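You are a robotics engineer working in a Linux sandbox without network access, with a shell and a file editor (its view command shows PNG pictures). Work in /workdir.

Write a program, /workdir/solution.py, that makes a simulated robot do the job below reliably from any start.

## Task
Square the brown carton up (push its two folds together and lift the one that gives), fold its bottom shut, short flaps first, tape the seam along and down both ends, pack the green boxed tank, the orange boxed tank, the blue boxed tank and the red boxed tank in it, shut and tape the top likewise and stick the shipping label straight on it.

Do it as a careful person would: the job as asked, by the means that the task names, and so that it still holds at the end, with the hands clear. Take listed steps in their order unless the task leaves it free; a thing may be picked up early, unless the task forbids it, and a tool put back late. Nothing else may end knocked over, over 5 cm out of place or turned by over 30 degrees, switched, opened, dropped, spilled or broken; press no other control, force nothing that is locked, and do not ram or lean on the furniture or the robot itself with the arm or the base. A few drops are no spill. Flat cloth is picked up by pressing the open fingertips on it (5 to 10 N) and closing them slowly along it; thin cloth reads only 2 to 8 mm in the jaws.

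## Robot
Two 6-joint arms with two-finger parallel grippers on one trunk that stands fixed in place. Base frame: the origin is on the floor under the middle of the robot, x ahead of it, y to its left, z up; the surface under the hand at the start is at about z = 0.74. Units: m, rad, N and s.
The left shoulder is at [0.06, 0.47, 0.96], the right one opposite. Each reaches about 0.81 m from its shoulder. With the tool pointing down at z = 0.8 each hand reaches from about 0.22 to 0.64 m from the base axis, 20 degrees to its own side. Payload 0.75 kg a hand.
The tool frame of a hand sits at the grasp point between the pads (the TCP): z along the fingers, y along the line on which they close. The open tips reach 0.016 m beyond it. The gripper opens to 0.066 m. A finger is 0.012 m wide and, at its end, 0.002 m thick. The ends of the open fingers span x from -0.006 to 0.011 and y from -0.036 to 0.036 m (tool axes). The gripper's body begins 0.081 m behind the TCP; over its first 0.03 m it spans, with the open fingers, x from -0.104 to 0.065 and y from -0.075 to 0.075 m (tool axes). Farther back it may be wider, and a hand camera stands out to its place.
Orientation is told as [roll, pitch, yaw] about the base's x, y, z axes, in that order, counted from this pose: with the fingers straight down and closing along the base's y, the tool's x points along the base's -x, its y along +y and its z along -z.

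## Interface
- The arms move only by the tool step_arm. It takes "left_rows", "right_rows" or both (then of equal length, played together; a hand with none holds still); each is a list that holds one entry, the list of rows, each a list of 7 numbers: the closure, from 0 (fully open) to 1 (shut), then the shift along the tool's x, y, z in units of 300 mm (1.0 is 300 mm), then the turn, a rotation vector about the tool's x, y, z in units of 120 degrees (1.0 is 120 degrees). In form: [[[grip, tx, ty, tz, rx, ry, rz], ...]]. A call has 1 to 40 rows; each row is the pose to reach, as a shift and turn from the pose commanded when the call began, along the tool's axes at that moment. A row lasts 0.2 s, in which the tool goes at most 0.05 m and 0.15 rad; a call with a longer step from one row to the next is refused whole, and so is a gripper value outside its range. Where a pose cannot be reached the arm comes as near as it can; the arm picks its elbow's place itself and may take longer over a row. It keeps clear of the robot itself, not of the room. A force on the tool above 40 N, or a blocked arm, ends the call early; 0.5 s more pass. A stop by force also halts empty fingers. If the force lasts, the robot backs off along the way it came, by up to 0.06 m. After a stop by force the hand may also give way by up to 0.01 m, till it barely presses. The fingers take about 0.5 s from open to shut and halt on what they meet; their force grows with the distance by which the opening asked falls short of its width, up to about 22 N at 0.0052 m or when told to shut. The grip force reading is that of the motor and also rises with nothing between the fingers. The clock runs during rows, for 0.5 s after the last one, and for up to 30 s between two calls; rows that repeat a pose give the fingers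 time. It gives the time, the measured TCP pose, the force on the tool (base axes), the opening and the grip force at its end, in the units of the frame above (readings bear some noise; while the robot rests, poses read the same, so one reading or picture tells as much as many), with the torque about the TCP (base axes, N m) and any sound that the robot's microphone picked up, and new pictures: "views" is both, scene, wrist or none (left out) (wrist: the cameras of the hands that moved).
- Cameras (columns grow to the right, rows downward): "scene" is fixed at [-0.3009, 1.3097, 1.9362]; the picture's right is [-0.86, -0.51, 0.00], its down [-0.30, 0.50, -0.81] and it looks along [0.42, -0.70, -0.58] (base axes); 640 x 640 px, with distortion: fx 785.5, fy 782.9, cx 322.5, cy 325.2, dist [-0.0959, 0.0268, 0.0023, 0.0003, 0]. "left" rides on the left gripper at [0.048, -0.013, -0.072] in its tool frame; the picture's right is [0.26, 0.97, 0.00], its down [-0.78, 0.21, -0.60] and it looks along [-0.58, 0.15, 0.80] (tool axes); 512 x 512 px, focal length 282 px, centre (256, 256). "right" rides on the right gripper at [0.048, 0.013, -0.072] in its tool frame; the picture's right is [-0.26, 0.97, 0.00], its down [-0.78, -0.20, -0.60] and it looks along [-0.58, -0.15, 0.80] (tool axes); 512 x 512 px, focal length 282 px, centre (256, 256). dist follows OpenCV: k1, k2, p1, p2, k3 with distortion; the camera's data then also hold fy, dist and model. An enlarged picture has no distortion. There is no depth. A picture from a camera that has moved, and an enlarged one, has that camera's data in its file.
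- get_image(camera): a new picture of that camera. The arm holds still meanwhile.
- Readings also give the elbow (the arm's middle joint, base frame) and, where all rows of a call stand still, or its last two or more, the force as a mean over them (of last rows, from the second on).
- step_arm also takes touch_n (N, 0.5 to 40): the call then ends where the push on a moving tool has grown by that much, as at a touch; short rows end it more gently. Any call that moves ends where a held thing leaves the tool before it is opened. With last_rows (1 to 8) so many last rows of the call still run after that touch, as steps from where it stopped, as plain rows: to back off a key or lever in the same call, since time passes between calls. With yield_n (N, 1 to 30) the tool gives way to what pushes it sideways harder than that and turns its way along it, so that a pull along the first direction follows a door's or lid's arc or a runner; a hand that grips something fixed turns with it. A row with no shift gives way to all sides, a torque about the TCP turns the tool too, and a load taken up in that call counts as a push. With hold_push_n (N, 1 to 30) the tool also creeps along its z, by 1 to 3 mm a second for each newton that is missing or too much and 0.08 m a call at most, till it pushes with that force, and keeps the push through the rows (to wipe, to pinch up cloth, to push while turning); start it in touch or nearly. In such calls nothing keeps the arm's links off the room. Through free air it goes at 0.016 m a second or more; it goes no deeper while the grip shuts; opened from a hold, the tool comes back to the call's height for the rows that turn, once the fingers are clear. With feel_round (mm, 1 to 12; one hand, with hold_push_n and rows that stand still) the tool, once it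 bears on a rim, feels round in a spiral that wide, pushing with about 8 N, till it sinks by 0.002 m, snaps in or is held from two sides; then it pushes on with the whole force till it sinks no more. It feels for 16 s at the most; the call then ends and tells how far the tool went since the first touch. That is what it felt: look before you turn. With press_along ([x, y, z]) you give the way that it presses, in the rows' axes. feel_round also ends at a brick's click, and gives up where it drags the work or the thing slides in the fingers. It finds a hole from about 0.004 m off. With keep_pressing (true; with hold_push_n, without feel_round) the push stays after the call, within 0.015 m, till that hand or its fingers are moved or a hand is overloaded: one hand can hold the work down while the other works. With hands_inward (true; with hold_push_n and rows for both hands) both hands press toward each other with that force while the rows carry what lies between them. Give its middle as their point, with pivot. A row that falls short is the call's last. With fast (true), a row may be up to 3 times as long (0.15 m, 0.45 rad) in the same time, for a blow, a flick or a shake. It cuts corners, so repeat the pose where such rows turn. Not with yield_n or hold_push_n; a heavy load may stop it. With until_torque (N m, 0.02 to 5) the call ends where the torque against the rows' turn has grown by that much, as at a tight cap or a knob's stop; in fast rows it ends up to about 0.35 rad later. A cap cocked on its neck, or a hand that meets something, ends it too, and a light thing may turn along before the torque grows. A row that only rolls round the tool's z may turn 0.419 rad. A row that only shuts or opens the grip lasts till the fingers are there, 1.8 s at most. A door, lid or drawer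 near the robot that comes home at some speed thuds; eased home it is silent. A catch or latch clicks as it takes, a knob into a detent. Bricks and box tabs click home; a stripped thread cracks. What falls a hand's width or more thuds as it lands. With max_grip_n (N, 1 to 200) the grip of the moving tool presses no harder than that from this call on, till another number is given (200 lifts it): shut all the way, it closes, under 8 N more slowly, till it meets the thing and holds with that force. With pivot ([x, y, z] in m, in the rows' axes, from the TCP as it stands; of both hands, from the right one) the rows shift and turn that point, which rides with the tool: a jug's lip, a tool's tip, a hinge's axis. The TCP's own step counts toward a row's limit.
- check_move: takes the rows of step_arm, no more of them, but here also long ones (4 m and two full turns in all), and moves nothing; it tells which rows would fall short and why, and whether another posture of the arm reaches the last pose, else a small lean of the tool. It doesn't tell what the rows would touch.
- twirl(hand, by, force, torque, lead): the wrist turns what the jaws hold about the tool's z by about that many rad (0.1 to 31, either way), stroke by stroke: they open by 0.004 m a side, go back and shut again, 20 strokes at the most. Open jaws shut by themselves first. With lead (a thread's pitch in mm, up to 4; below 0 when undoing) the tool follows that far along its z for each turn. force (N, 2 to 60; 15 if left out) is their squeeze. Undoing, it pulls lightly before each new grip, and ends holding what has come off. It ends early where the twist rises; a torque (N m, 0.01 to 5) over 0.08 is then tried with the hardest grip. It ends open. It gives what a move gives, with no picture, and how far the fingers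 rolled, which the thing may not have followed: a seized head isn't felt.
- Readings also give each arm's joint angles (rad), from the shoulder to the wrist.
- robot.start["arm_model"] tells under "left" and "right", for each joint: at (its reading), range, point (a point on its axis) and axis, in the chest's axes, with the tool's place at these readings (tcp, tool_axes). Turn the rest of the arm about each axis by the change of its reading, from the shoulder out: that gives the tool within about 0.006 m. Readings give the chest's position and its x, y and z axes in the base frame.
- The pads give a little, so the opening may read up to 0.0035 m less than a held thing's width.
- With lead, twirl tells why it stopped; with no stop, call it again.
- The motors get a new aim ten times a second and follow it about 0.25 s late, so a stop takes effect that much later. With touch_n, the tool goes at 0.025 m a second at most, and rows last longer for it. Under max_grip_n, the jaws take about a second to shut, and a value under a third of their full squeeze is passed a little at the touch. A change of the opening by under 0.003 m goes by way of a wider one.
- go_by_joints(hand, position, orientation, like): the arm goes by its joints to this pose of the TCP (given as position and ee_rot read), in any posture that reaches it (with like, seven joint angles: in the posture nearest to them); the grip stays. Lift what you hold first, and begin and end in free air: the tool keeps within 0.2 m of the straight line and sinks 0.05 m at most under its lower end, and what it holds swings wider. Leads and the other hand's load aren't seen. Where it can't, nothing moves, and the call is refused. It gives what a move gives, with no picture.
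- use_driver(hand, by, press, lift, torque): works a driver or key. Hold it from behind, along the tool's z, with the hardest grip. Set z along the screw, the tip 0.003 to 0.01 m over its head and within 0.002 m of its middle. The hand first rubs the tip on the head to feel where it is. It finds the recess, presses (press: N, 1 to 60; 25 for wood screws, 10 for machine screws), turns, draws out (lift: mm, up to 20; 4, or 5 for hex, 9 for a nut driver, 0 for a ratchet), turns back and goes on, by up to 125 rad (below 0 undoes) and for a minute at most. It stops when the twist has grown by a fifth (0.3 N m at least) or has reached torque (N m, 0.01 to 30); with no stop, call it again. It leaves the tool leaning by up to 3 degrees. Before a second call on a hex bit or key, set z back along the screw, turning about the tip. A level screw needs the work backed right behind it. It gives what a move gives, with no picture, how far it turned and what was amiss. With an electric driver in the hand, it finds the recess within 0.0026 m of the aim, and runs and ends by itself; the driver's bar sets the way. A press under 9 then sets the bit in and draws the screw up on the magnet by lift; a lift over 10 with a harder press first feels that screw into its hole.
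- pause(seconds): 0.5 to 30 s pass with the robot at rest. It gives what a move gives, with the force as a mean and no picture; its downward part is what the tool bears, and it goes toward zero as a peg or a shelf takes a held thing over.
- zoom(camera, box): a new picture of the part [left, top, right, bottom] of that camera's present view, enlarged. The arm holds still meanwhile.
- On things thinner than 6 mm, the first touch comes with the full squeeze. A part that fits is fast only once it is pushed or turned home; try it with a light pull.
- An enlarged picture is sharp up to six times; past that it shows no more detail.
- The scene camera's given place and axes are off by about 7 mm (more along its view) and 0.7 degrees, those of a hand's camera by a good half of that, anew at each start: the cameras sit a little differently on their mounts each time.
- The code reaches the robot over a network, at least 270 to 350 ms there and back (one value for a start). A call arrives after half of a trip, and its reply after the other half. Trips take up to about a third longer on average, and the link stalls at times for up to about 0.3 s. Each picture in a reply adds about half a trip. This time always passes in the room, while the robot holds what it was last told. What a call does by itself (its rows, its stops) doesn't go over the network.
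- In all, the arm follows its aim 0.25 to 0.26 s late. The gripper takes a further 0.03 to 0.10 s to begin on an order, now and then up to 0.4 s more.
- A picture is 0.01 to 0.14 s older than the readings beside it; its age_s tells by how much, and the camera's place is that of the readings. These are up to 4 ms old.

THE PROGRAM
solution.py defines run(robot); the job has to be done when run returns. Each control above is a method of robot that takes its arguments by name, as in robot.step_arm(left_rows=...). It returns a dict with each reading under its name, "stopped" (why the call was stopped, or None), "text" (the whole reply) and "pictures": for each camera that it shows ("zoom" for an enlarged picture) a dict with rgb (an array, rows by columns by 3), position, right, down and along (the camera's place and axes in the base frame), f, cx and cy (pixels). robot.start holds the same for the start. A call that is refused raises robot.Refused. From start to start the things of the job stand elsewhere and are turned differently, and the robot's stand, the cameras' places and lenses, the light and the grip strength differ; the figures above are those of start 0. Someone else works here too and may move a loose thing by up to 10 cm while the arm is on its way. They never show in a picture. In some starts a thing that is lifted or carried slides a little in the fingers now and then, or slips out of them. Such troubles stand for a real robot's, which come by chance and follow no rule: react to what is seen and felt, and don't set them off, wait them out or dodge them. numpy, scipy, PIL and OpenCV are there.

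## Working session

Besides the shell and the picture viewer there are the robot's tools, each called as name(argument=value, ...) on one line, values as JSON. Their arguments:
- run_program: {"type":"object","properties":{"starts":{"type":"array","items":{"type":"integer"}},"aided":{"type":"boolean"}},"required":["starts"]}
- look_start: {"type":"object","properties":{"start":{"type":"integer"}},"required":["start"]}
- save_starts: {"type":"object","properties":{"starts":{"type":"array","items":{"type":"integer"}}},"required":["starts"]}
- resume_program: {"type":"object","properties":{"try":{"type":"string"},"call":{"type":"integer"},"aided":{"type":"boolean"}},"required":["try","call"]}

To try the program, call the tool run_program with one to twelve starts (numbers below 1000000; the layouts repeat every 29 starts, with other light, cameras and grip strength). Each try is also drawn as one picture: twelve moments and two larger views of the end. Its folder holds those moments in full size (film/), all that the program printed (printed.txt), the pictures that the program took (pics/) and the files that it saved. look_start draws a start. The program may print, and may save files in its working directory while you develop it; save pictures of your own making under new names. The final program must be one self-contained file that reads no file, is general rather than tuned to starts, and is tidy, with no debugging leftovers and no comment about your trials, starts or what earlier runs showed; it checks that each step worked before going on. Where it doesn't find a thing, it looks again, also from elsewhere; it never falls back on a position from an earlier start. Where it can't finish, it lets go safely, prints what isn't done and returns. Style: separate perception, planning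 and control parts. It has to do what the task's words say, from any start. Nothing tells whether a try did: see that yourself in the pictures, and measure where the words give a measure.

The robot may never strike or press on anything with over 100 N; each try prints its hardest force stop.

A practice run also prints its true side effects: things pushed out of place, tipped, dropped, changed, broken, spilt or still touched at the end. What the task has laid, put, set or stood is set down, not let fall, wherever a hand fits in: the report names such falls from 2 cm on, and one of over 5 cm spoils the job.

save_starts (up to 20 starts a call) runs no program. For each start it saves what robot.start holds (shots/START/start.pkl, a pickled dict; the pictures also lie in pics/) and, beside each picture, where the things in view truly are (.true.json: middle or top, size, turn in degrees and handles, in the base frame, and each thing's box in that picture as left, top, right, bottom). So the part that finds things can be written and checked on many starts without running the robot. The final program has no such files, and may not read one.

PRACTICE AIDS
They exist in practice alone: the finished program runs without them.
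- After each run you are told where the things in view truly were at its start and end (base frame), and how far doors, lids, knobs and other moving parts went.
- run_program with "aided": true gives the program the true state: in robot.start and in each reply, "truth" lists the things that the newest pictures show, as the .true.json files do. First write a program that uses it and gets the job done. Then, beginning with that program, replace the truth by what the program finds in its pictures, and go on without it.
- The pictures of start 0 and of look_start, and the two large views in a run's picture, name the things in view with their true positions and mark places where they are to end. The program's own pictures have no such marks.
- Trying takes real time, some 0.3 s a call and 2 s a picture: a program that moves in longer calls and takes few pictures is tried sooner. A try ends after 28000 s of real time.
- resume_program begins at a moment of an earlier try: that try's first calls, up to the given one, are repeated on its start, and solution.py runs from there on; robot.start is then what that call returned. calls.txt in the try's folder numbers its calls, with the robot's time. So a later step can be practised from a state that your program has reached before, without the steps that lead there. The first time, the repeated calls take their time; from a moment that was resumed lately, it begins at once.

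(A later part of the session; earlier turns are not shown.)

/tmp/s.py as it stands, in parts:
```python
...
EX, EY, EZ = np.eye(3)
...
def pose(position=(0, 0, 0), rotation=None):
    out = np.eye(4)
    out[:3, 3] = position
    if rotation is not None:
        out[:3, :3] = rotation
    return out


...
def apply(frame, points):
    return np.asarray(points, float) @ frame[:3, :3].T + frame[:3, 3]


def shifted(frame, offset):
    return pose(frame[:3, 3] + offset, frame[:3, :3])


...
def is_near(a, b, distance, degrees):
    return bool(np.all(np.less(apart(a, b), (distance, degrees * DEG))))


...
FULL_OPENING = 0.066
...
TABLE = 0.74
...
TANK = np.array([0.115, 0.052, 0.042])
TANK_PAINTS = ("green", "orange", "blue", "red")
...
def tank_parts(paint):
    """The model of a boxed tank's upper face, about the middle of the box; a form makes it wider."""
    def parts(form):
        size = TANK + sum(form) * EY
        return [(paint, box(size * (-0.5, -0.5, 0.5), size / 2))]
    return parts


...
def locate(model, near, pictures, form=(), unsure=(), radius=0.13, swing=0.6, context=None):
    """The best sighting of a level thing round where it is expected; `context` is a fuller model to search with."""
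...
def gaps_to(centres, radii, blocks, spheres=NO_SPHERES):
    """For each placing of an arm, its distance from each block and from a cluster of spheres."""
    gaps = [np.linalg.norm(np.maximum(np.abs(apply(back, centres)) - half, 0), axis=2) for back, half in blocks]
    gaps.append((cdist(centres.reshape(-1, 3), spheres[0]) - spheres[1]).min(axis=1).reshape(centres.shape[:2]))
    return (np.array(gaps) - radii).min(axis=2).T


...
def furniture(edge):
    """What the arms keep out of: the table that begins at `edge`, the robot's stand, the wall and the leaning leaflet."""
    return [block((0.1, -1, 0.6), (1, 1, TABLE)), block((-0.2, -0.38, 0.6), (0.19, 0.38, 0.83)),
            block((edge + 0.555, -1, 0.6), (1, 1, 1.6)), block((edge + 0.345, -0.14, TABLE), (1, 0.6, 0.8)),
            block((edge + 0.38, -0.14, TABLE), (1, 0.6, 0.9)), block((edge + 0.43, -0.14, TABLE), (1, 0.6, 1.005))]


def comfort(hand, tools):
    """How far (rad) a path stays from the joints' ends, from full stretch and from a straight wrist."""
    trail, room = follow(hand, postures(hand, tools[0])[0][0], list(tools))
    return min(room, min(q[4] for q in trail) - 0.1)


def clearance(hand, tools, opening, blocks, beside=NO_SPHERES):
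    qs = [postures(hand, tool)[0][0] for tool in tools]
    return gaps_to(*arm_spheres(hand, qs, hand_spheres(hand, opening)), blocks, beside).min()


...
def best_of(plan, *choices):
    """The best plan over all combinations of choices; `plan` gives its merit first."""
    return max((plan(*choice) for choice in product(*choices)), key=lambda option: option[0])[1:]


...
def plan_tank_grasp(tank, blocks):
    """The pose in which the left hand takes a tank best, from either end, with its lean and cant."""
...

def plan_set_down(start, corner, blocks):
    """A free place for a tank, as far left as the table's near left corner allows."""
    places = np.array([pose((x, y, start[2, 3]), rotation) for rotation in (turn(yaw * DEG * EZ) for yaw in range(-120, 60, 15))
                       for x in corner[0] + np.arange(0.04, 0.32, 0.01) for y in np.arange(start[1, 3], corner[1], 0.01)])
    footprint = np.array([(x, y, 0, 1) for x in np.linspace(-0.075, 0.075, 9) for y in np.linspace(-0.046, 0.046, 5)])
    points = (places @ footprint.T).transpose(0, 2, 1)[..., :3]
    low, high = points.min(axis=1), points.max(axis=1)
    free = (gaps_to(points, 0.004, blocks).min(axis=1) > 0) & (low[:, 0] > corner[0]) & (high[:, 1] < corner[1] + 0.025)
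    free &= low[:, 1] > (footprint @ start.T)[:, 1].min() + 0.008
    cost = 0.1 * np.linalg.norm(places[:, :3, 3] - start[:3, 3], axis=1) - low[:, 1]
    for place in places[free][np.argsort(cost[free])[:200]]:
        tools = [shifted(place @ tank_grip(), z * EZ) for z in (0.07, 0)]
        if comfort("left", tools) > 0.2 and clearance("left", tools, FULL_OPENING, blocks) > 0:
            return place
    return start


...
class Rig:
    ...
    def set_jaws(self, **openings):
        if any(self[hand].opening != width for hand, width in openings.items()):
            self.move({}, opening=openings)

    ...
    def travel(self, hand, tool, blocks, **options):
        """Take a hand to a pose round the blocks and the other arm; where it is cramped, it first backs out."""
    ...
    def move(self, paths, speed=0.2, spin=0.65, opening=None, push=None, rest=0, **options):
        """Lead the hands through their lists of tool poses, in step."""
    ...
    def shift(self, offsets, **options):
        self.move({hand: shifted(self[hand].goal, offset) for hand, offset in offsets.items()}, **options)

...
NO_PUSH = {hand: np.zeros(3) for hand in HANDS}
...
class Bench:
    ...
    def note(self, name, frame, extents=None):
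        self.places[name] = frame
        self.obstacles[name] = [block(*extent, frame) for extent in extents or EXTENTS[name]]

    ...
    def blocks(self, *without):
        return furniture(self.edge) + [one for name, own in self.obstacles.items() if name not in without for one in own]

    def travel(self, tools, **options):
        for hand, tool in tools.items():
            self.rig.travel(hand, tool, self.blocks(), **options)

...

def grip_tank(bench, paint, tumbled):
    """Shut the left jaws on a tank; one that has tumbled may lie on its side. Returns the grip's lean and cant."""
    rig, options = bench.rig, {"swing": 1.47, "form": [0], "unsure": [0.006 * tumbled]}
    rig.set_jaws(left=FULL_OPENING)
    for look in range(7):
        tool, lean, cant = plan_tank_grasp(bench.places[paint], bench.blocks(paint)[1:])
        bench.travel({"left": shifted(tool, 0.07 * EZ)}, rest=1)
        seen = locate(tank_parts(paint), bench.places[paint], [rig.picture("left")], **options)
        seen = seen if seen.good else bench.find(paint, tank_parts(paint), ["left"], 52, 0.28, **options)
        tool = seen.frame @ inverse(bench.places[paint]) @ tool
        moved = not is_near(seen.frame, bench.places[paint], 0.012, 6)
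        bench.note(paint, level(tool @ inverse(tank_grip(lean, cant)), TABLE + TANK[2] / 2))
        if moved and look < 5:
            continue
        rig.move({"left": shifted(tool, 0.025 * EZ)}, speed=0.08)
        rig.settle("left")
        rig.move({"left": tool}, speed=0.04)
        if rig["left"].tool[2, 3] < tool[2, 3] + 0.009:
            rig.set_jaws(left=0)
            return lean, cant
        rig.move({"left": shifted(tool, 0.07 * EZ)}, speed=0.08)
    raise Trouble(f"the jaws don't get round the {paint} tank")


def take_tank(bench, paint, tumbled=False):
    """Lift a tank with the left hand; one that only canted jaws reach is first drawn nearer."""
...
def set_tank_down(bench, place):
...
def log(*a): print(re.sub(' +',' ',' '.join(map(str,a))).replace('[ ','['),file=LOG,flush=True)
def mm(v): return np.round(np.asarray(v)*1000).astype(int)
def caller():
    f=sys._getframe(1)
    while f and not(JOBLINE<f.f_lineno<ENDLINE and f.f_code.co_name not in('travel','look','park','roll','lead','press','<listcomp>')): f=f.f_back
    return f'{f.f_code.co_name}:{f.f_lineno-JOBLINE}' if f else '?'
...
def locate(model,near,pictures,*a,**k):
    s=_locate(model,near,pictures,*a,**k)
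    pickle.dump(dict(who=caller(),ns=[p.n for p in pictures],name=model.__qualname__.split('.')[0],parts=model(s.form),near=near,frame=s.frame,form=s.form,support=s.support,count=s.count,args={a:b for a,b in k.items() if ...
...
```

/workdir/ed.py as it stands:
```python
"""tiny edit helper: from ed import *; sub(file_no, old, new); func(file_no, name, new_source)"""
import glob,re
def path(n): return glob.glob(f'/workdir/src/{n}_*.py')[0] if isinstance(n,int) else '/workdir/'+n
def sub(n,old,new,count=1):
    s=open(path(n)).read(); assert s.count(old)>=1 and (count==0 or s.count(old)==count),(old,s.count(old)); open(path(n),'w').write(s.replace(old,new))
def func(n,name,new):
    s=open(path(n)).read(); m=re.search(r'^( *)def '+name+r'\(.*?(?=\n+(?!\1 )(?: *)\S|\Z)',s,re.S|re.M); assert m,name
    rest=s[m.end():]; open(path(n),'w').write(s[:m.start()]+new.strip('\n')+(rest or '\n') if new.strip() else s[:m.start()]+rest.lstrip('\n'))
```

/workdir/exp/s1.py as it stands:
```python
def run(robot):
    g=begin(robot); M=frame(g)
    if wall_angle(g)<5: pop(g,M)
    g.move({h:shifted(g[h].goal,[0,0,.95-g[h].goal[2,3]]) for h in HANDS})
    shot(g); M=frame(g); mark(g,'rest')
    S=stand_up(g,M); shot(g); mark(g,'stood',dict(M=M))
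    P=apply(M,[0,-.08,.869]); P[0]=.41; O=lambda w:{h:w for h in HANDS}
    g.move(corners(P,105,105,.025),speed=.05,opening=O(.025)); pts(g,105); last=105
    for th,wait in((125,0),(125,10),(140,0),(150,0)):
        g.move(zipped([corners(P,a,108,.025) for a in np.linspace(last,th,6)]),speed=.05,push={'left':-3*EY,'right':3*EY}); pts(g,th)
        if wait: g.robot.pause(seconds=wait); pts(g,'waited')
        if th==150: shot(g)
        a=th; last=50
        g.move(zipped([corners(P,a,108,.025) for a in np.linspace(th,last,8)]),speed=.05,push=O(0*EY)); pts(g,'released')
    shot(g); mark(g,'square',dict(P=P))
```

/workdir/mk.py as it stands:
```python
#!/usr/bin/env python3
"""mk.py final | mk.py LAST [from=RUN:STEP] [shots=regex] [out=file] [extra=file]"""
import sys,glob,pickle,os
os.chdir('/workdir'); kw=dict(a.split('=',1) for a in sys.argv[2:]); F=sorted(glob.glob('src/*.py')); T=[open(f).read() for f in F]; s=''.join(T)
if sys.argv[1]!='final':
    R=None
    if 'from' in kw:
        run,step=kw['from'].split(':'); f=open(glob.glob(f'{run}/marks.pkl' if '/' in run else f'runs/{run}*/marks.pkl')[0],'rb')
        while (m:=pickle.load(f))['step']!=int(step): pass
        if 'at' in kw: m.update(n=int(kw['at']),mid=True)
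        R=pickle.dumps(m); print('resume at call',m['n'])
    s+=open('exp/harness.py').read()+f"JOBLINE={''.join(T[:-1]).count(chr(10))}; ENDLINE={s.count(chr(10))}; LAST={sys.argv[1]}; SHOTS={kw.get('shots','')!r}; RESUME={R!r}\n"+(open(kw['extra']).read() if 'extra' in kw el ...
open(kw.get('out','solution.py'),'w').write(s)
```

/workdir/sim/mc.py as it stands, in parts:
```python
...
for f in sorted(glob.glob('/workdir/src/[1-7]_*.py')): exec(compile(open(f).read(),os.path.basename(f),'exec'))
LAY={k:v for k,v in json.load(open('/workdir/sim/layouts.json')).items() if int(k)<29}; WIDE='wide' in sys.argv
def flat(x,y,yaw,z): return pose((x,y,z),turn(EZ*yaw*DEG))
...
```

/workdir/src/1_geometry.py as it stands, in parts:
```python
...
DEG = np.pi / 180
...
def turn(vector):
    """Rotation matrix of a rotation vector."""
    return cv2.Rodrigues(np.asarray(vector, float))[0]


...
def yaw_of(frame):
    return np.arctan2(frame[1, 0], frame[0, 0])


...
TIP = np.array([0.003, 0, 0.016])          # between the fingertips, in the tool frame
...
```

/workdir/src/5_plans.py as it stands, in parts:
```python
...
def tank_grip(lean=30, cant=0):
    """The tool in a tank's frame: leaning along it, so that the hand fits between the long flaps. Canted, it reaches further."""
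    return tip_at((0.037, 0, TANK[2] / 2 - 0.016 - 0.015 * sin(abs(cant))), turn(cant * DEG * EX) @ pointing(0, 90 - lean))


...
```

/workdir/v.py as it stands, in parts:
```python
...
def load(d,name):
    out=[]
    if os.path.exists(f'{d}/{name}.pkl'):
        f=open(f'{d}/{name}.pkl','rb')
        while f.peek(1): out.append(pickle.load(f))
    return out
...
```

```bash
cd /workdir; cat > /tmp/e5.py <<'E'
from ed import *
sub(5,'''def plan_set_down(start, corner, blocks):''','''def plan_drawing_out(tank, edge, blocks):
    """The place along its own length at which the fingers find room beside a tank."""
    def plan(along):
        place = tank @ pose(along * EX)
        tool = plan_tank_grasp(place, blocks)[0]
        front = apply(tank, np.array([(np.sign(along) * TANK[0] / 2 + x, y, 0) for x in (along / 2, along) for y in (-0.02, 0.02)]))
        hindered = gaps_to(front[None], 0.001, blocks).min() < 0 or place[0, 3] < edge + 0.06 or comfort("left", [tool]) < 0.05
        return min(clearance("left", [tool], FULL_OPENING, blocks), 0) - abs(along) * (0.05 + hindered), place
    return best_of(plan, np.arange(-5, 6) * 0.02)[0]


def plan_set_down(start, corner, blocks):''')
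sub(7,'''def grip_tank(bench, paint, tumbled):''','''def free_tank(bench, paint):
    """Look at a tank's neighbours; if they leave the fingers no room, press on its top and draw it out from between them."""
    rig, tank = bench.rig, bench.places[paint]
    pictures = [picture for aside in (-20, 20) for picture in bench.look(["left"], tank[:3, 3], 55, 0.36, aside)]
    for other in [name for name in TANK_PAINTS if name in bench.obstacles and name != paint]:
        seen = locate(tank_parts(other), tank, pictures, radius=0.16, swing=1.47)
        if seen.good:
            bench.note(other, seen.frame)
    place = plan_drawing_out(tank, bench.edge, bench.blocks(paint)[1:])
    if is_near(place, tank, 0.01, 1):
        return
    tool = shifted(plan_tank_grasp(tank, furniture(bench.edge)[1:])[0], 0.016 * EZ)
    rig.set_jaws(left=0.025)
    bench.travel({"left": shifted(tool, 0.04 * EZ)})
    rig.move({"left": tool}, speed=0.04, push={"left": -6 * EZ})
    rig.shift({"left": (place - tank)[:3, 3]}, speed=0.04)
    rig.shift({"left": 0.05 * EZ}, speed=0.08, push=NO_PUSH)
    rig.set_jaws(left=FULL_OPENING)
    bench.note(paint, place)


def grip_tank(bench, paint, tumbled):''')
sub(7,'''    rig.set_jaws(left=FULL_OPENING)
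    for look in range(7):''','''    rig.set_jaws(left=FULL_OPENING)
    blocked = False
    for look in range(8):''')
sub(7,'''        if moved and look < 5:
            continue
''','''        if blocked and not moved:
            free_tank(bench, paint)
        if blocked or moved and look < 6:
            blocked = False
            continue
''')
sub(7,'''        if rig["left"].tool[2, 3] < tool[2, 3] + 0.009:
''','''        blocked = rig["left"].tool[2, 3] > tool[2, 3] + 0.009
        if not blocked:
''')
import json
L=json.load(open('sim/layouts.json')); import copy
l=copy.deepcopy(L['20']); l['tanks'].update(green=[[.487,.399,.761],-10],blue=[[.497,.344,.761],170],red=[[.467,.457,.761],-10]); L['103']=l
json.dump(L,open('sim/layouts.json','w'))
E
PYTHONPATH=. python3 /tmp/e5.py; ./lint.py; cat > /tmp/x3.py <<'E'
def try_tanks(bench):
    for paint,xy in(('green',(.33,.25)),('blue',(.47,.21))):
        take_tank(bench,paint); log('HELD',paint,mm(bench.rig['left'].width),bench.rig.robot.n); set_tank_down(bench,pose((*xy,TABLE+TANK[2]/2)))
STEPS=list(STEPS); STEPS[LAST]=('x',try_tanks)
E
./mk.py 1 out=/tmp/s1.py extra=/tmp/x3.py; ./mk.py 8 out=/tmp/s.py; (./loc.py 103 src=/tmp/s1.py > /tmp/la.txt 2>&1 & ./loc.py 20 q=2 > /tmp/lb.txt 2>&1; wait); cut -c1-900 /tmp/la.txt /tmp/lb.txt
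```

```text
unused: set()
search unused {'merit'}
2220 lines; longest 139 ; over 140: 0
Traceback (most recent call last):
  File "/workdir/./loc.py", line 12, in <module>
    S={'LOCAL':True,'SIM':r}; exec(compile(open(src).read(),src,'exec'),S); exec(compile(open('/workdir/sim/fake.py').read(),'fake','exec'),S)
                                                                            ~~~~^^^^^^^^^^^^^^^^^^^^^^^^^^^^^^^^^^^^^^^^^^^^^^^^^^^^^^^^^^^^^^
  File "fake", line 24, in <module>
TypeError: can only concatenate tuple (not "list") to tuple
seen 899s [412 -64] 138 [2 90 90 90 90 90 90 90 90] | FAIL 388 Trouble("the label isn't straight on the carton") stick_label:750 903s
TIGHT 543l.q6=6 554l.q6=5 556l.q6=4 559l.q6=4 573l.q6=5 277l.q6=5 273l.q6=5 273l.q2=6 439r.s=11
CONTACTS left.finger0~tank.blue@18.1-585.9 left.finger1~tank.blue@18.1-554.8 left.finger1~table@66.0-67.6 feeder~gun.roller@66.0-256.4 right.finger1~table@66.1-70.1 left.finger0~table@95.4-96.5 carton.front-bottom~right.cam@194.8-202.5 carton~gun.roller@280.1-786.0 carton~gun.plate2@286.3-746.3 carton~gun.roll@331.8-791.1 left.finger0~tank.green@463.8-554.5 left.finger1~tank.green@463.8-482.0 carton~tank.green@479.8-902.9 left.finger0~tank.orange@494.3-518.7 left.finger1~tank.orange@494.3-585.9 tank.green~tank.orange@509.7-513.3 carton~tank.orange@516.6-902.9 tank.blue~tank.orange@545.9-549.3 carton~tank.blue@552.7-902.9 left.finger0~tank.red@568.7-586.2 left.finger1~tank.red@568.7-584.8 carton~tank.red@583.7-902.9 carton.front-top~right.bracket@601.3-609.5 carton.back-top~left.bracket@601.3-609.7
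MOVED carton 208 gun 11 green 480 orange 364 blue 332 red 511 label 8
sim 903s wall 117s
```

```bash
cd /workdir; echo "STEPS=tuple(STEPS)" >> /tmp/x3.py; ./mk.py 1 out=/tmp/s1.py extra=/tmp/x3.py; ./loc.py 103 src=/tmp/s1.py 2>&1 | cut -c1-1200; grep -n "def locate" -A12 sim/fake.py | cut -c1-200
```

```text
STEP 0 call 0 0s | seen 9s [441 55] 7 [2] | STEP 1 call 4 edge 245 9s | FAIL 47 Trouble("the jaws don't get round the green tank") try_tanks:832 take_tank:569 grip_tank:562 103s
TIGHT 530l.s=7 531l.s=9 543l.q6=8
CONTACTS left.finger1~tank.blue@15.7-84.2 left.finger0~tank.green@28.5-100.2 left.finger1~tank.green@28.5-100.2 tank.blue~tank.green@32.0-100.2 left.finger0~tank.red@49.4-84.2 tank.green~tank.red@83.2-83.2
MOVED green 65 blue 23 red 12
sim 103s wall 10s
4:def locate(model,near,pictures,form=(),**k):
5-    T={t['id']:t for t in SIM.truth()}; form=np.array(form,float)
6-    if model is lying_parts:
7-        P=T['carton']['pose']; F=_level(P[:3,3],yaw_of(P)+np.pi/2,TABLE); form=np.array([T['left']['now']*DEG])
8-    elif model is carton_parts:
9-        A=SIM.body('front'); mid=(np.array(T['left']['centre'])+T['right']['centre'])/2
10-        if abs(A[2,2])<.95: return Sighting(near,form,0,0,None)
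11-        yaw=yaw_of(near)+wrap(yaw_of(A)-np.pi/2-yaw_of(near),np.pi); F=_level(mid,yaw,near[2,3]); form[0]=wrap(yaw_of(SIM.body('left'))-yaw,np.pi)
12-        for n in SIM.flaps:
13-            p=apply(inverse(F),T[n]['pivot']); form[(1 if p[2]>0 else 5)+int(round(np.arctan2(p[1],p[0])/np.pi*2))%4]=T[n]['now']*DEG
14-    elif model is gun_parts: P=T['gun']['pose']; F=_level(P[:3,3],yaw_of(P),TABLE+GUN_HEIGHT)
15-    elif model is label_parts: P=T['label']['pose']; F=_level(P[:3,3],yaw_of(P)+np.pi/2,TABLE+LABEL_HEIGHT)
16-    else: P=T[model(())[0][0]]['pose']; F=_level(P[:3,3],yaw_of(near)+wrap(yaw_of(P)-yaw_of(near),np.pi),TABLE+TANK[2]/2)
```

```bash
cd /workdir; cat > /tmp/x4.py <<'E'
_pdo=plan_drawing_out; _ptg=plan_tank_grasp
def plan_drawing_out(tank,edge,blocks):
    p=_pdo(tank,edge,blocks); log('\nDRAW',mm(tank[:2,3]),'->',mm(p[:2,3])); return p
def plan_tank_grasp(tank,blocks):
    r=_ptg(tank,blocks)
    if sys._getframe(1).f_code.co_name=='grip_tank': log('\nGRASP',mm(tank[:2,3]),round(yaw_of(tank)/DEG),mm(apply(r[0],TIP)[:2]),r[1:],'cl',mm(clearance('left',[r[0]],FULL_OPENING,blocks)))
    return r
E
cat /tmp/x3.py /tmp/x4.py > /tmp/x5.py; ./mk.py 1 out=/tmp/s1.py extra=/tmp/x5.py; ./loc.py 103 src=/tmp/s1.py >/dev/null 2>&1; grep -v '^$' /tmp/L103/log.txt | cut -c1-150
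```

```text
STEP 0 call 0 0s
seen 9s [441 55] 7 [2]
STEP 1 call 4 edge 245 9s
GRASP [487 398] -10 [524 392] (24, 0) cl -10
GRASP [489 398] -10 [525 392] (24, 0) cl -10
DRAW [488 399] -> [390 417]
GRASP [390 417] -10 [353 424] (30, 12) cl -3
GRASP [461 403] 170 [497 396] (24, 0) cl -10
GRASP [464 402] -10 [500 395] (24, 0) cl -10
DRAW [463 404] -> [385 418]
GRASP [385 418] -10 [348 425] (30, 24) cl -1
GRASP [442 407] 170 [479 400] (18, 0) cl -10
GRASP [445 405] -11 [481 398] (18, 0) cl -10
DRAW [443 405] -> [345 422]
FAIL 47 Trouble("the jaws don't get round the green tank") try_tanks:832 take_tank:569 grip_tank:562 103s
```

```bash
cd /workdir; cat > /tmp/e6.py <<'E'
from ed import *
func(5,'plan_drawing_out','''def plan_pushing_out(tank, edge, blocks):
    """The place along its own length at which the fingers find room beside a tank, and their way as they push it there."""
    def plan(half, length):
        start = tank @ pose(rotation=turn(half * np.pi * EZ))
        place = start @ pose(-length * EX)
        grasp = plan_tank_grasp(place, blocks)[0]
        ways = [[start @ pose(x * EX) @ tank_grip(lean) for x in (0.052, 0.04 - length)] for lean in (18, 6, 30, 42)]
        way = max(ways, key=lambda way: min(comfort("left", way), 0.1))
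        front = apply(start, np.array([(-TANK[0] / 2 - x, y, 0) for x in (length / 2, length) for y in (-0.02, 0.02)]))
        hindered = (gaps_to(front[None], 0.001, blocks).min() < 0 or place[0, 3] < edge + 0.06
                    or min(comfort("left", way), comfort("left", [grasp])) < 0.04 or clearance("left", way[:1], 0.025, blocks) < -0.004)
        return min(clearance("left", [grasp], FULL_OPENING, blocks), 0) - length * (0.05 + hindered), place, way
    return best_of(plan, (0, 1), np.arange(6) * 0.02)
''')
sub(7,'press on its top and draw it out from between them','push it out from between them')
sub(7,'place = plan_drawing_out(','place, way = plan_pushing_out(')
sub(7,'''    tool = shifted(plan_tank_grasp(tank, furniture(bench.edge)[1:])[0], 0.016 * EZ)
''','')
sub(7,'''    bench.travel({"left": shifted(tool, 0.04 * EZ)})
    rig.move({"left": tool}, speed=0.04, push={"left": -6 * EZ})
    rig.shift({"left": (place - tank)[:3, 3]}, speed=0.04)
    rig.shift({"left": 0.05 * EZ}, speed=0.08, push=NO_PUSH)
''','''    bench.travel({"left": shifted(way[0], 0.05 * EZ)})
    rig.move({"left": way + [shifted(way[1], 0.05 * EZ)]}, speed=0.04)
''')
E
PYTHONPATH=. python3 /tmp/e6.py; ./lint.py; sed -i 's/plan_drawing_out/plan_pushing_out/g; s/mm(p\[:2,3\])/mm(p[0][:2,3])/' /tmp/x4.py;  cat /tmp/x3.py /tmp/x4.py > /tmp/x5.py; ./mk.py 1 out=/tmp/s1.py extra=/tmp/x5.py; ./loc.py 103 src=/tmp/s1.py 2>&1 | tail -4 | cut -c1-500; grep -v '^$' /tmp/L103/log.txt | cut -c1-150
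```

```text
unused: set()
search unused {'merit'}
2221 lines; longest 139 ; over 140: 0
TIGHT
CONTACTS left.finger1~tank.blue@15.7-54.2 leaflet~tank.blue@52.9-54.2
MOVED blue 27
sim 61s wall 7s
STEP 0 call 0 0s
seen 9s [441 55] 7 [2]
STEP 1 call 4 edge 245 9s
GRASP [487 398] -10 [524 392] (24, 0) cl -10
GRASP [489 398] -10 [525 392] (24, 0) cl -10
DRAW [488 399] -> [488 399]
GRASP [488 399] -10 [524 393] (24, 0) cl -10
GRASP [486 399] -10 [523 393] (24, 0) cl -10
DRAW [489 397] -> [489 397]
GRASP [489 397] -9 [525 391] (24, 0) cl -10
GRASP [486 399] -10 [522 393] (24, 0) cl -10
DRAW [485 399] -> [485 399]
GRASP [485 399] -10 [522 393] (24, 0) cl -10
GRASP [489 401] -10 [525 394] (24, 0) cl -10
DRAW [484 399] -> [484 399]
FAIL 34 Trouble("the jaws don't get round the green tank") try_tanks:829 take_tank:566 grip_tank:559 61s
```

```bash
cd /workdir && ls && diff -r src old/src_074
```

```text
camview.py
dry.py
ed.py
exp
last.sh
lint.py
loc.py
mk.py
mk.sh
mont.py
old
pics
runs
shots
show_truth.py
sim
solution.py
src
start0
two.sh
v.py
viz.py
diff -r src/5_plans.py old/src_074/5_plans.py
118,119c118,119
<     """Points on the ends of the flat carton, and on the fingers that open it."""
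<     rim = [(x, y, 0.003) for x in np.linspace(-0.13, 0.13, 9) for y in (0.128, 0.085, 0.045, -0.288)]
---
>     """Points on the rim of the flat carton, and on the fingers that open it."""
>     rim = [(x, y, 0.003) for x in np.linspace(-0.13, 0.13, 9) for y in (0.128, 0.05, -0.288)]
144,145c144,145
<     room = apply(flat, np.vstack(squaring_room()))
<     return tank[1, 3] < NEAREST_TANK or gaps_to(room[None], 0, [block(-TANK / 2, TANK / 2, tank)]).min() < 0.004
---
>     fingers = apply(flat, squaring_room()[1])
>     return tank[1, 3] < NEAREST_TANK or gaps_to(fingers[None], 0, [block(-TANK / 2, TANK / 2, tank)]).min() < 0.004
280,294d279
< 
< 
< def plan_pushing_out(tank, edge, blocks):
<     """The place along its own length at which the fingers find room beside a tank, and their way as they push it there."""
<     def plan(half, length):
<         start = tank @ pose(rotation=turn(half * np.pi * EZ))
<         place = start @ pose(-length * EX)
<         grasp = plan_tank_grasp(place, blocks)[0]
<         ways = [[start @ pose(x * EX) @ tank_grip(lean) for x in (0.052, 0.04 - length)] for lean in (18, 6, 30, 42)]
<         way = max(ways, key=lambda way: min(comfort("left", way), 0.1))
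<         front = apply(start, np.array([(-TANK[0] / 2 - x, y, 0) for x in (length / 2, length) for y in (-0.02, 0.02)]))
<         hindered = (gaps_to(front[None], 0.001, blocks).min() < 0 or place[0, 3] < edge + 0.06
<                     or min(comfort("left", way), comfort("left", [grasp])) < 0.04 or clearance("left", way[:1], 0.025, blocks) < -0.004)
<         return min(clearance("left", [grasp], FULL_OPENING, blocks), 0) - length * (0.05 + hindered), place, way
<     return best_of(plan, (0, 1), np.arange(6) * 0.02)
diff -r src/7_job.py old/src_074/7_job.py
515,532d514
< def free_tank(bench, paint):
<     """Look at a tank's neighbours; if they leave the fingers no room, push it out from between them."""
<     rig, tank = bench.rig, bench.places[paint]
<     pictures = [picture for aside in (-20, 20) for picture in bench.look(["left"], tank[:3, 3], 55, 0.36, aside)]
<     for other in [name for name in TANK_PAINTS if name in bench.obstacles and name != paint]:
<         seen = locate(tank_parts(other), tank, pictures, radius=0.16, swing=1.47)
<         if seen.good:
<             bench.note(other, seen.frame)
<     place, way = plan_pushing_out(tank, bench.edge, bench.blocks(paint)[1:])
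<     if is_near(place, tank, 0.01, 1):
<         return
<     rig.set_jaws(left=0.025)
<     bench.travel({"left": shifted(way[0], 0.05 * EZ)})
<     rig.move({"left": way + [shifted(way[1], 0.05 * EZ)]}, speed=0.04)
<     rig.set_jaws(left=FULL_OPENING)
<     bench.note(paint, place)
< 
< 
537,538c519
<     blocked = False
<     for look in range(8):
---
>     for look in range(7):
546,549c527
<         if blocked and not moved:
<             free_tank(bench, paint)
<         if blocked or moved and look < 6:
<             blocked = False
---
>         if moved and look < 5:
554,555c532
<         blocked = rig["left"].tool[2, 3] > tool[2, 3] + 0.009
<         if not blocked:
---
>         if rig["left"].tool[2, 3] < tool[2, 3] + 0.009:
600c577
<     if any(in_the_way(further(paint), flat) for paint in chosen):
---
>     if any(further(paint)[1, 3] < NEAREST_TANK for paint in chosen):
```

```bash
cd /workdir && sed -n 505,640p src/7_job.py; cat /tmp/x5.py; cat /tmp/x3.py
```

```text
    bench.travel(inside_long_flaps(seen.frame, behind, 0.1))
    rig.move(paths([inside_long_flaps(seen.frame, *step) for step in ((behind, 0.068), ((0.09, 0.09), 0.061), ((0.122, 0.122), 0.055))]),
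             speed=0.04)
    rig.wait(5)
    rig.move(paths([inside_long_flaps(seen.frame, (0.085, 0.085), z) for z in (0.07, 0.11)]), speed=0.06)
    rig.set_jaws(left=FULL_OPENING, right=FULL_OPENING)
    bench.flaps[LONG_FLAPS] = -16
    bench.note_standing_carton(seen.frame)


def free_tank(bench, paint):
    """Look at a tank's neighbours; if they leave the fingers no room, push it out from between them."""
    rig, tank = bench.rig, bench.places[paint]
    pictures = [picture for aside in (-20, 20) for picture in bench.look(["left"], tank[:3, 3], 55, 0.36, aside)]
    for other in [name for name in TANK_PAINTS if name in bench.obstacles and name != paint]:
        seen = locate(tank_parts(other), tank, pictures, radius=0.16, swing=1.47)
        if seen.good:
            bench.note(other, seen.frame)
    place, way = plan_pushing_out(tank, bench.edge, bench.blocks(paint)[1:])
    if is_near(place, tank, 0.01, 1):
        return
    rig.set_jaws(left=0.025)
    bench.travel({"left": shifted(way[0], 0.05 * EZ)})
    rig.move({"left": way + [shifted(way[1], 0.05 * EZ)]}, speed=0.04)
    rig.set_jaws(left=FULL_OPENING)
    bench.note(paint, place)


def grip_tank(bench, paint, tumbled):
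    """Shut the left jaws on a tank; one that has tumbled may lie on its side. Returns the grip's lean and cant."""
    rig, options = bench.rig, {"swing": 1.47, "form": [0], "unsure": [0.006 * tumbled]}
    rig.set_jaws(left=FULL_OPENING)
    blocked = False
    for look in range(8):
        tool, lean, cant = plan_tank_grasp(bench.places[paint], bench.blocks(paint)[1:])
        bench.travel({"left": shifted(tool, 0.07 * EZ)}, rest=1)
        seen = locate(tank_parts(paint), bench.places[paint], [rig.picture("left")], **options)
        seen = seen if seen.good else bench.find(paint, tank_parts(paint), ["left"], 52, 0.28, **options)
        tool = seen.frame @ inverse(bench.places[paint]) @ tool
        moved = not is_near(seen.frame, bench.places[paint], 0.012, 6)
        bench.note(paint, level(tool @ inverse(tank_grip(lean, cant)), TABLE + TANK[2] / 2))
        if blocked and not moved:
            free_tank(bench, paint)
        if blocked or moved and look < 6:
            blocked = False
            continue
        rig.move({"left": shifted(tool, 0.025 * EZ)}, speed=0.08)
        rig.settle("left")
        rig.move({"left": tool}, speed=0.04)
        blocked = rig["left"].tool[2, 3] > tool[2, 3] + 0.009
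        if not blocked:
            rig.set_jaws(left=0)
            return lean, cant
        rig.move({"left": shifted(tool, 0.07 * EZ)}, speed=0.08)
    raise Trouble(f"the jaws don't get round the {paint} tank")


def take_tank(bench, paint, tumbled=False):
    """Lift a tank with the left hand; one that only canted jaws reach is first drawn nearer."""
    rig = bench.rig
    for _ in range(3):
        lean, cant = grip_tank(bench, paint, tumbled)
        if not cant:
            rig["left"].carry(paint, tank_grip(lean))
            del bench.obstacles[paint]
            return rig.shift({"left": 0.06 * EZ}, speed=0.08)
        nearer = 0.05 * unit((SHOULDER["left"] - rig["left"].tip) * (1, 1, 0))
        rig.shift({"left": nearer}, speed=0.04)
        rig.set_jaws(left=FULL_OPENING)
        rig.shift({"left": 0.06 * EZ}, speed=0.08)
        bench.note(paint, shifted(bench.places[paint], nearer))
    raise Trouble(f"the {paint} tank is out of reach")


def set_tank_down(bench, place):
    rig, paint, tool = bench.rig, bench.rig["left"].held, place @ bench.rig["left"].grip
    bench.travel({"left": shifted(tool, 0.06 * EZ)})
    rig.settle("left")
    rig.move({"left": tool}, speed=0.05)
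    rig["left"].carry(None)
    rig.set_jaws(left=FULL_OPENING)
    rig.shift({"left": 0.06 * EZ}, speed=0.1)
    bench.note(paint, place)


def clear_work_area(bench):
    """Set tanks that are in the way further to the left; if that isn't enough, all of them, the outer ones first."""
    places = bench.places
    corner = bench.edge, max(apply(places[paint], box(-TANK / 2, TANK / 2))[:, 1].max() for paint in TANK_PAINTS)
    flat = roomy_place(places["carton"], bench.edge, bench.blocks("carton")[1:])

    def further(paint):
        return plan_set_down(places[paint], corner, bench.blocks(paint)[1:])

    chosen = [paint for paint in TANK_PAINTS if in_the_way(places[paint], flat)]
    if any(in_the_way(further(paint), flat) for paint in chosen):
        chosen = TANK_PAINTS
    for paint in sorted(chosen, key=lambda paint: -places[paint][1, 3]):
        place = further(paint)
        for tumbled in (False, True) * (place is not places[paint]):
            with recovering(bench):
                take_tank(bench, paint, tumbled)
                set_tank_down(bench, place)
                break


def shove_aside(bench, start, end):
    """Push the tank before along the floor with the held one. Rising helps it onto the short flap, where it would wedge."""
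    for _ in range(3):
        carton = bench.places["carton"]
        way = (start, 0.008), (0.4 * start + 0.6 * end, 0.018), (end, 0.018)
        bench.rig.move({"left": [in_carton(carton, bench.rig["left"].grip, *step) for step in way]}, speed=0.04)
        if bench.check_carton("right") is carton:
            return


def stow_tank(bench, berth):
    """Lower the held tank into the carton, feeling for a gap if it meets another; shove the one before aside and set it down."""
    rig, arm = bench.rig, bench.rig["left"]

    def at(y, height):
        return in_carton(bench.places["carton"], arm.grip, y, height)

    def sinks(y, height):
        rig.move({"left": at(y, height)}, speed=0.04)
        return arm.tool[2, 3] < arm.goal[2, 3] + 0.011

    bench.find_carton(["right"])
    bench.travel({"left": at(berth[0], 0.205)})
    rig.move({"left": [at(berth[0], 0.11), at(berth[0], 0.055)]}, speed=0.08)
    if apart(arm.tool, arm.goal)[0] > 0.015:
        raise Trouble("the tank doesn't go into the carton")
    for y in (berth[0], *np.sign(berth[0]) * np.array([0.02, 0.049, 0.006, -0.014, -0.03, -0.048, 0])):
        if sinks(y, 0.055) and sinks(y, 0.026) and sinks(y, 0.008):
            if berth[1:]:
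                shove_aside(bench, y, berth[1])
def try_tanks(bench):
    for paint,xy in(('green',(.33,.25)),('blue',(.47,.21))):
        take_tank(bench,paint); log('HELD',paint,mm(bench.rig['left'].width),bench.rig.robot.n); set_tank_down(bench,pose((*xy,TABLE+TANK[2]/2)))
STEPS=list(STEPS); STEPS[LAST]=('x',try_tanks)
STEPS=tuple(STEPS)
_pdo=plan_pushing_out; _ptg=plan_tank_grasp
def plan_pushing_out(tank,edge,blocks):
    p=_pdo(tank,edge,blocks); log('\nDRAW',mm(tank[:2,3]),'->',mm(p[0][:2,3])); return p
def plan_tank_grasp(tank,blocks):
    r=_ptg(tank,blocks)
    if sys._getframe(1).f_code.co_name=='grip_tank': log('\nGRASP',mm(tank[:2,3]),round(yaw_of(tank)/DEG),mm(apply(r[0],TIP)[:2]),r[1:],'cl',mm(clearance('left',[r[0]],FULL_OPENING,blocks)))
    return r
def try_tanks(bench):
    for paint,xy in(('green',(.33,.25)),('blue',(.47,.21))):
        take_tank(bench,paint); log('HELD',paint,mm(bench.rig['left'].width),bench.rig.robot.n); set_tank_down(bench,pose((*xy,TABLE+TANK[2]/2)))
STEPS=list(STEPS); STEPS[LAST]=('x',try_tanks)
STEPS=tuple(STEPS)
```

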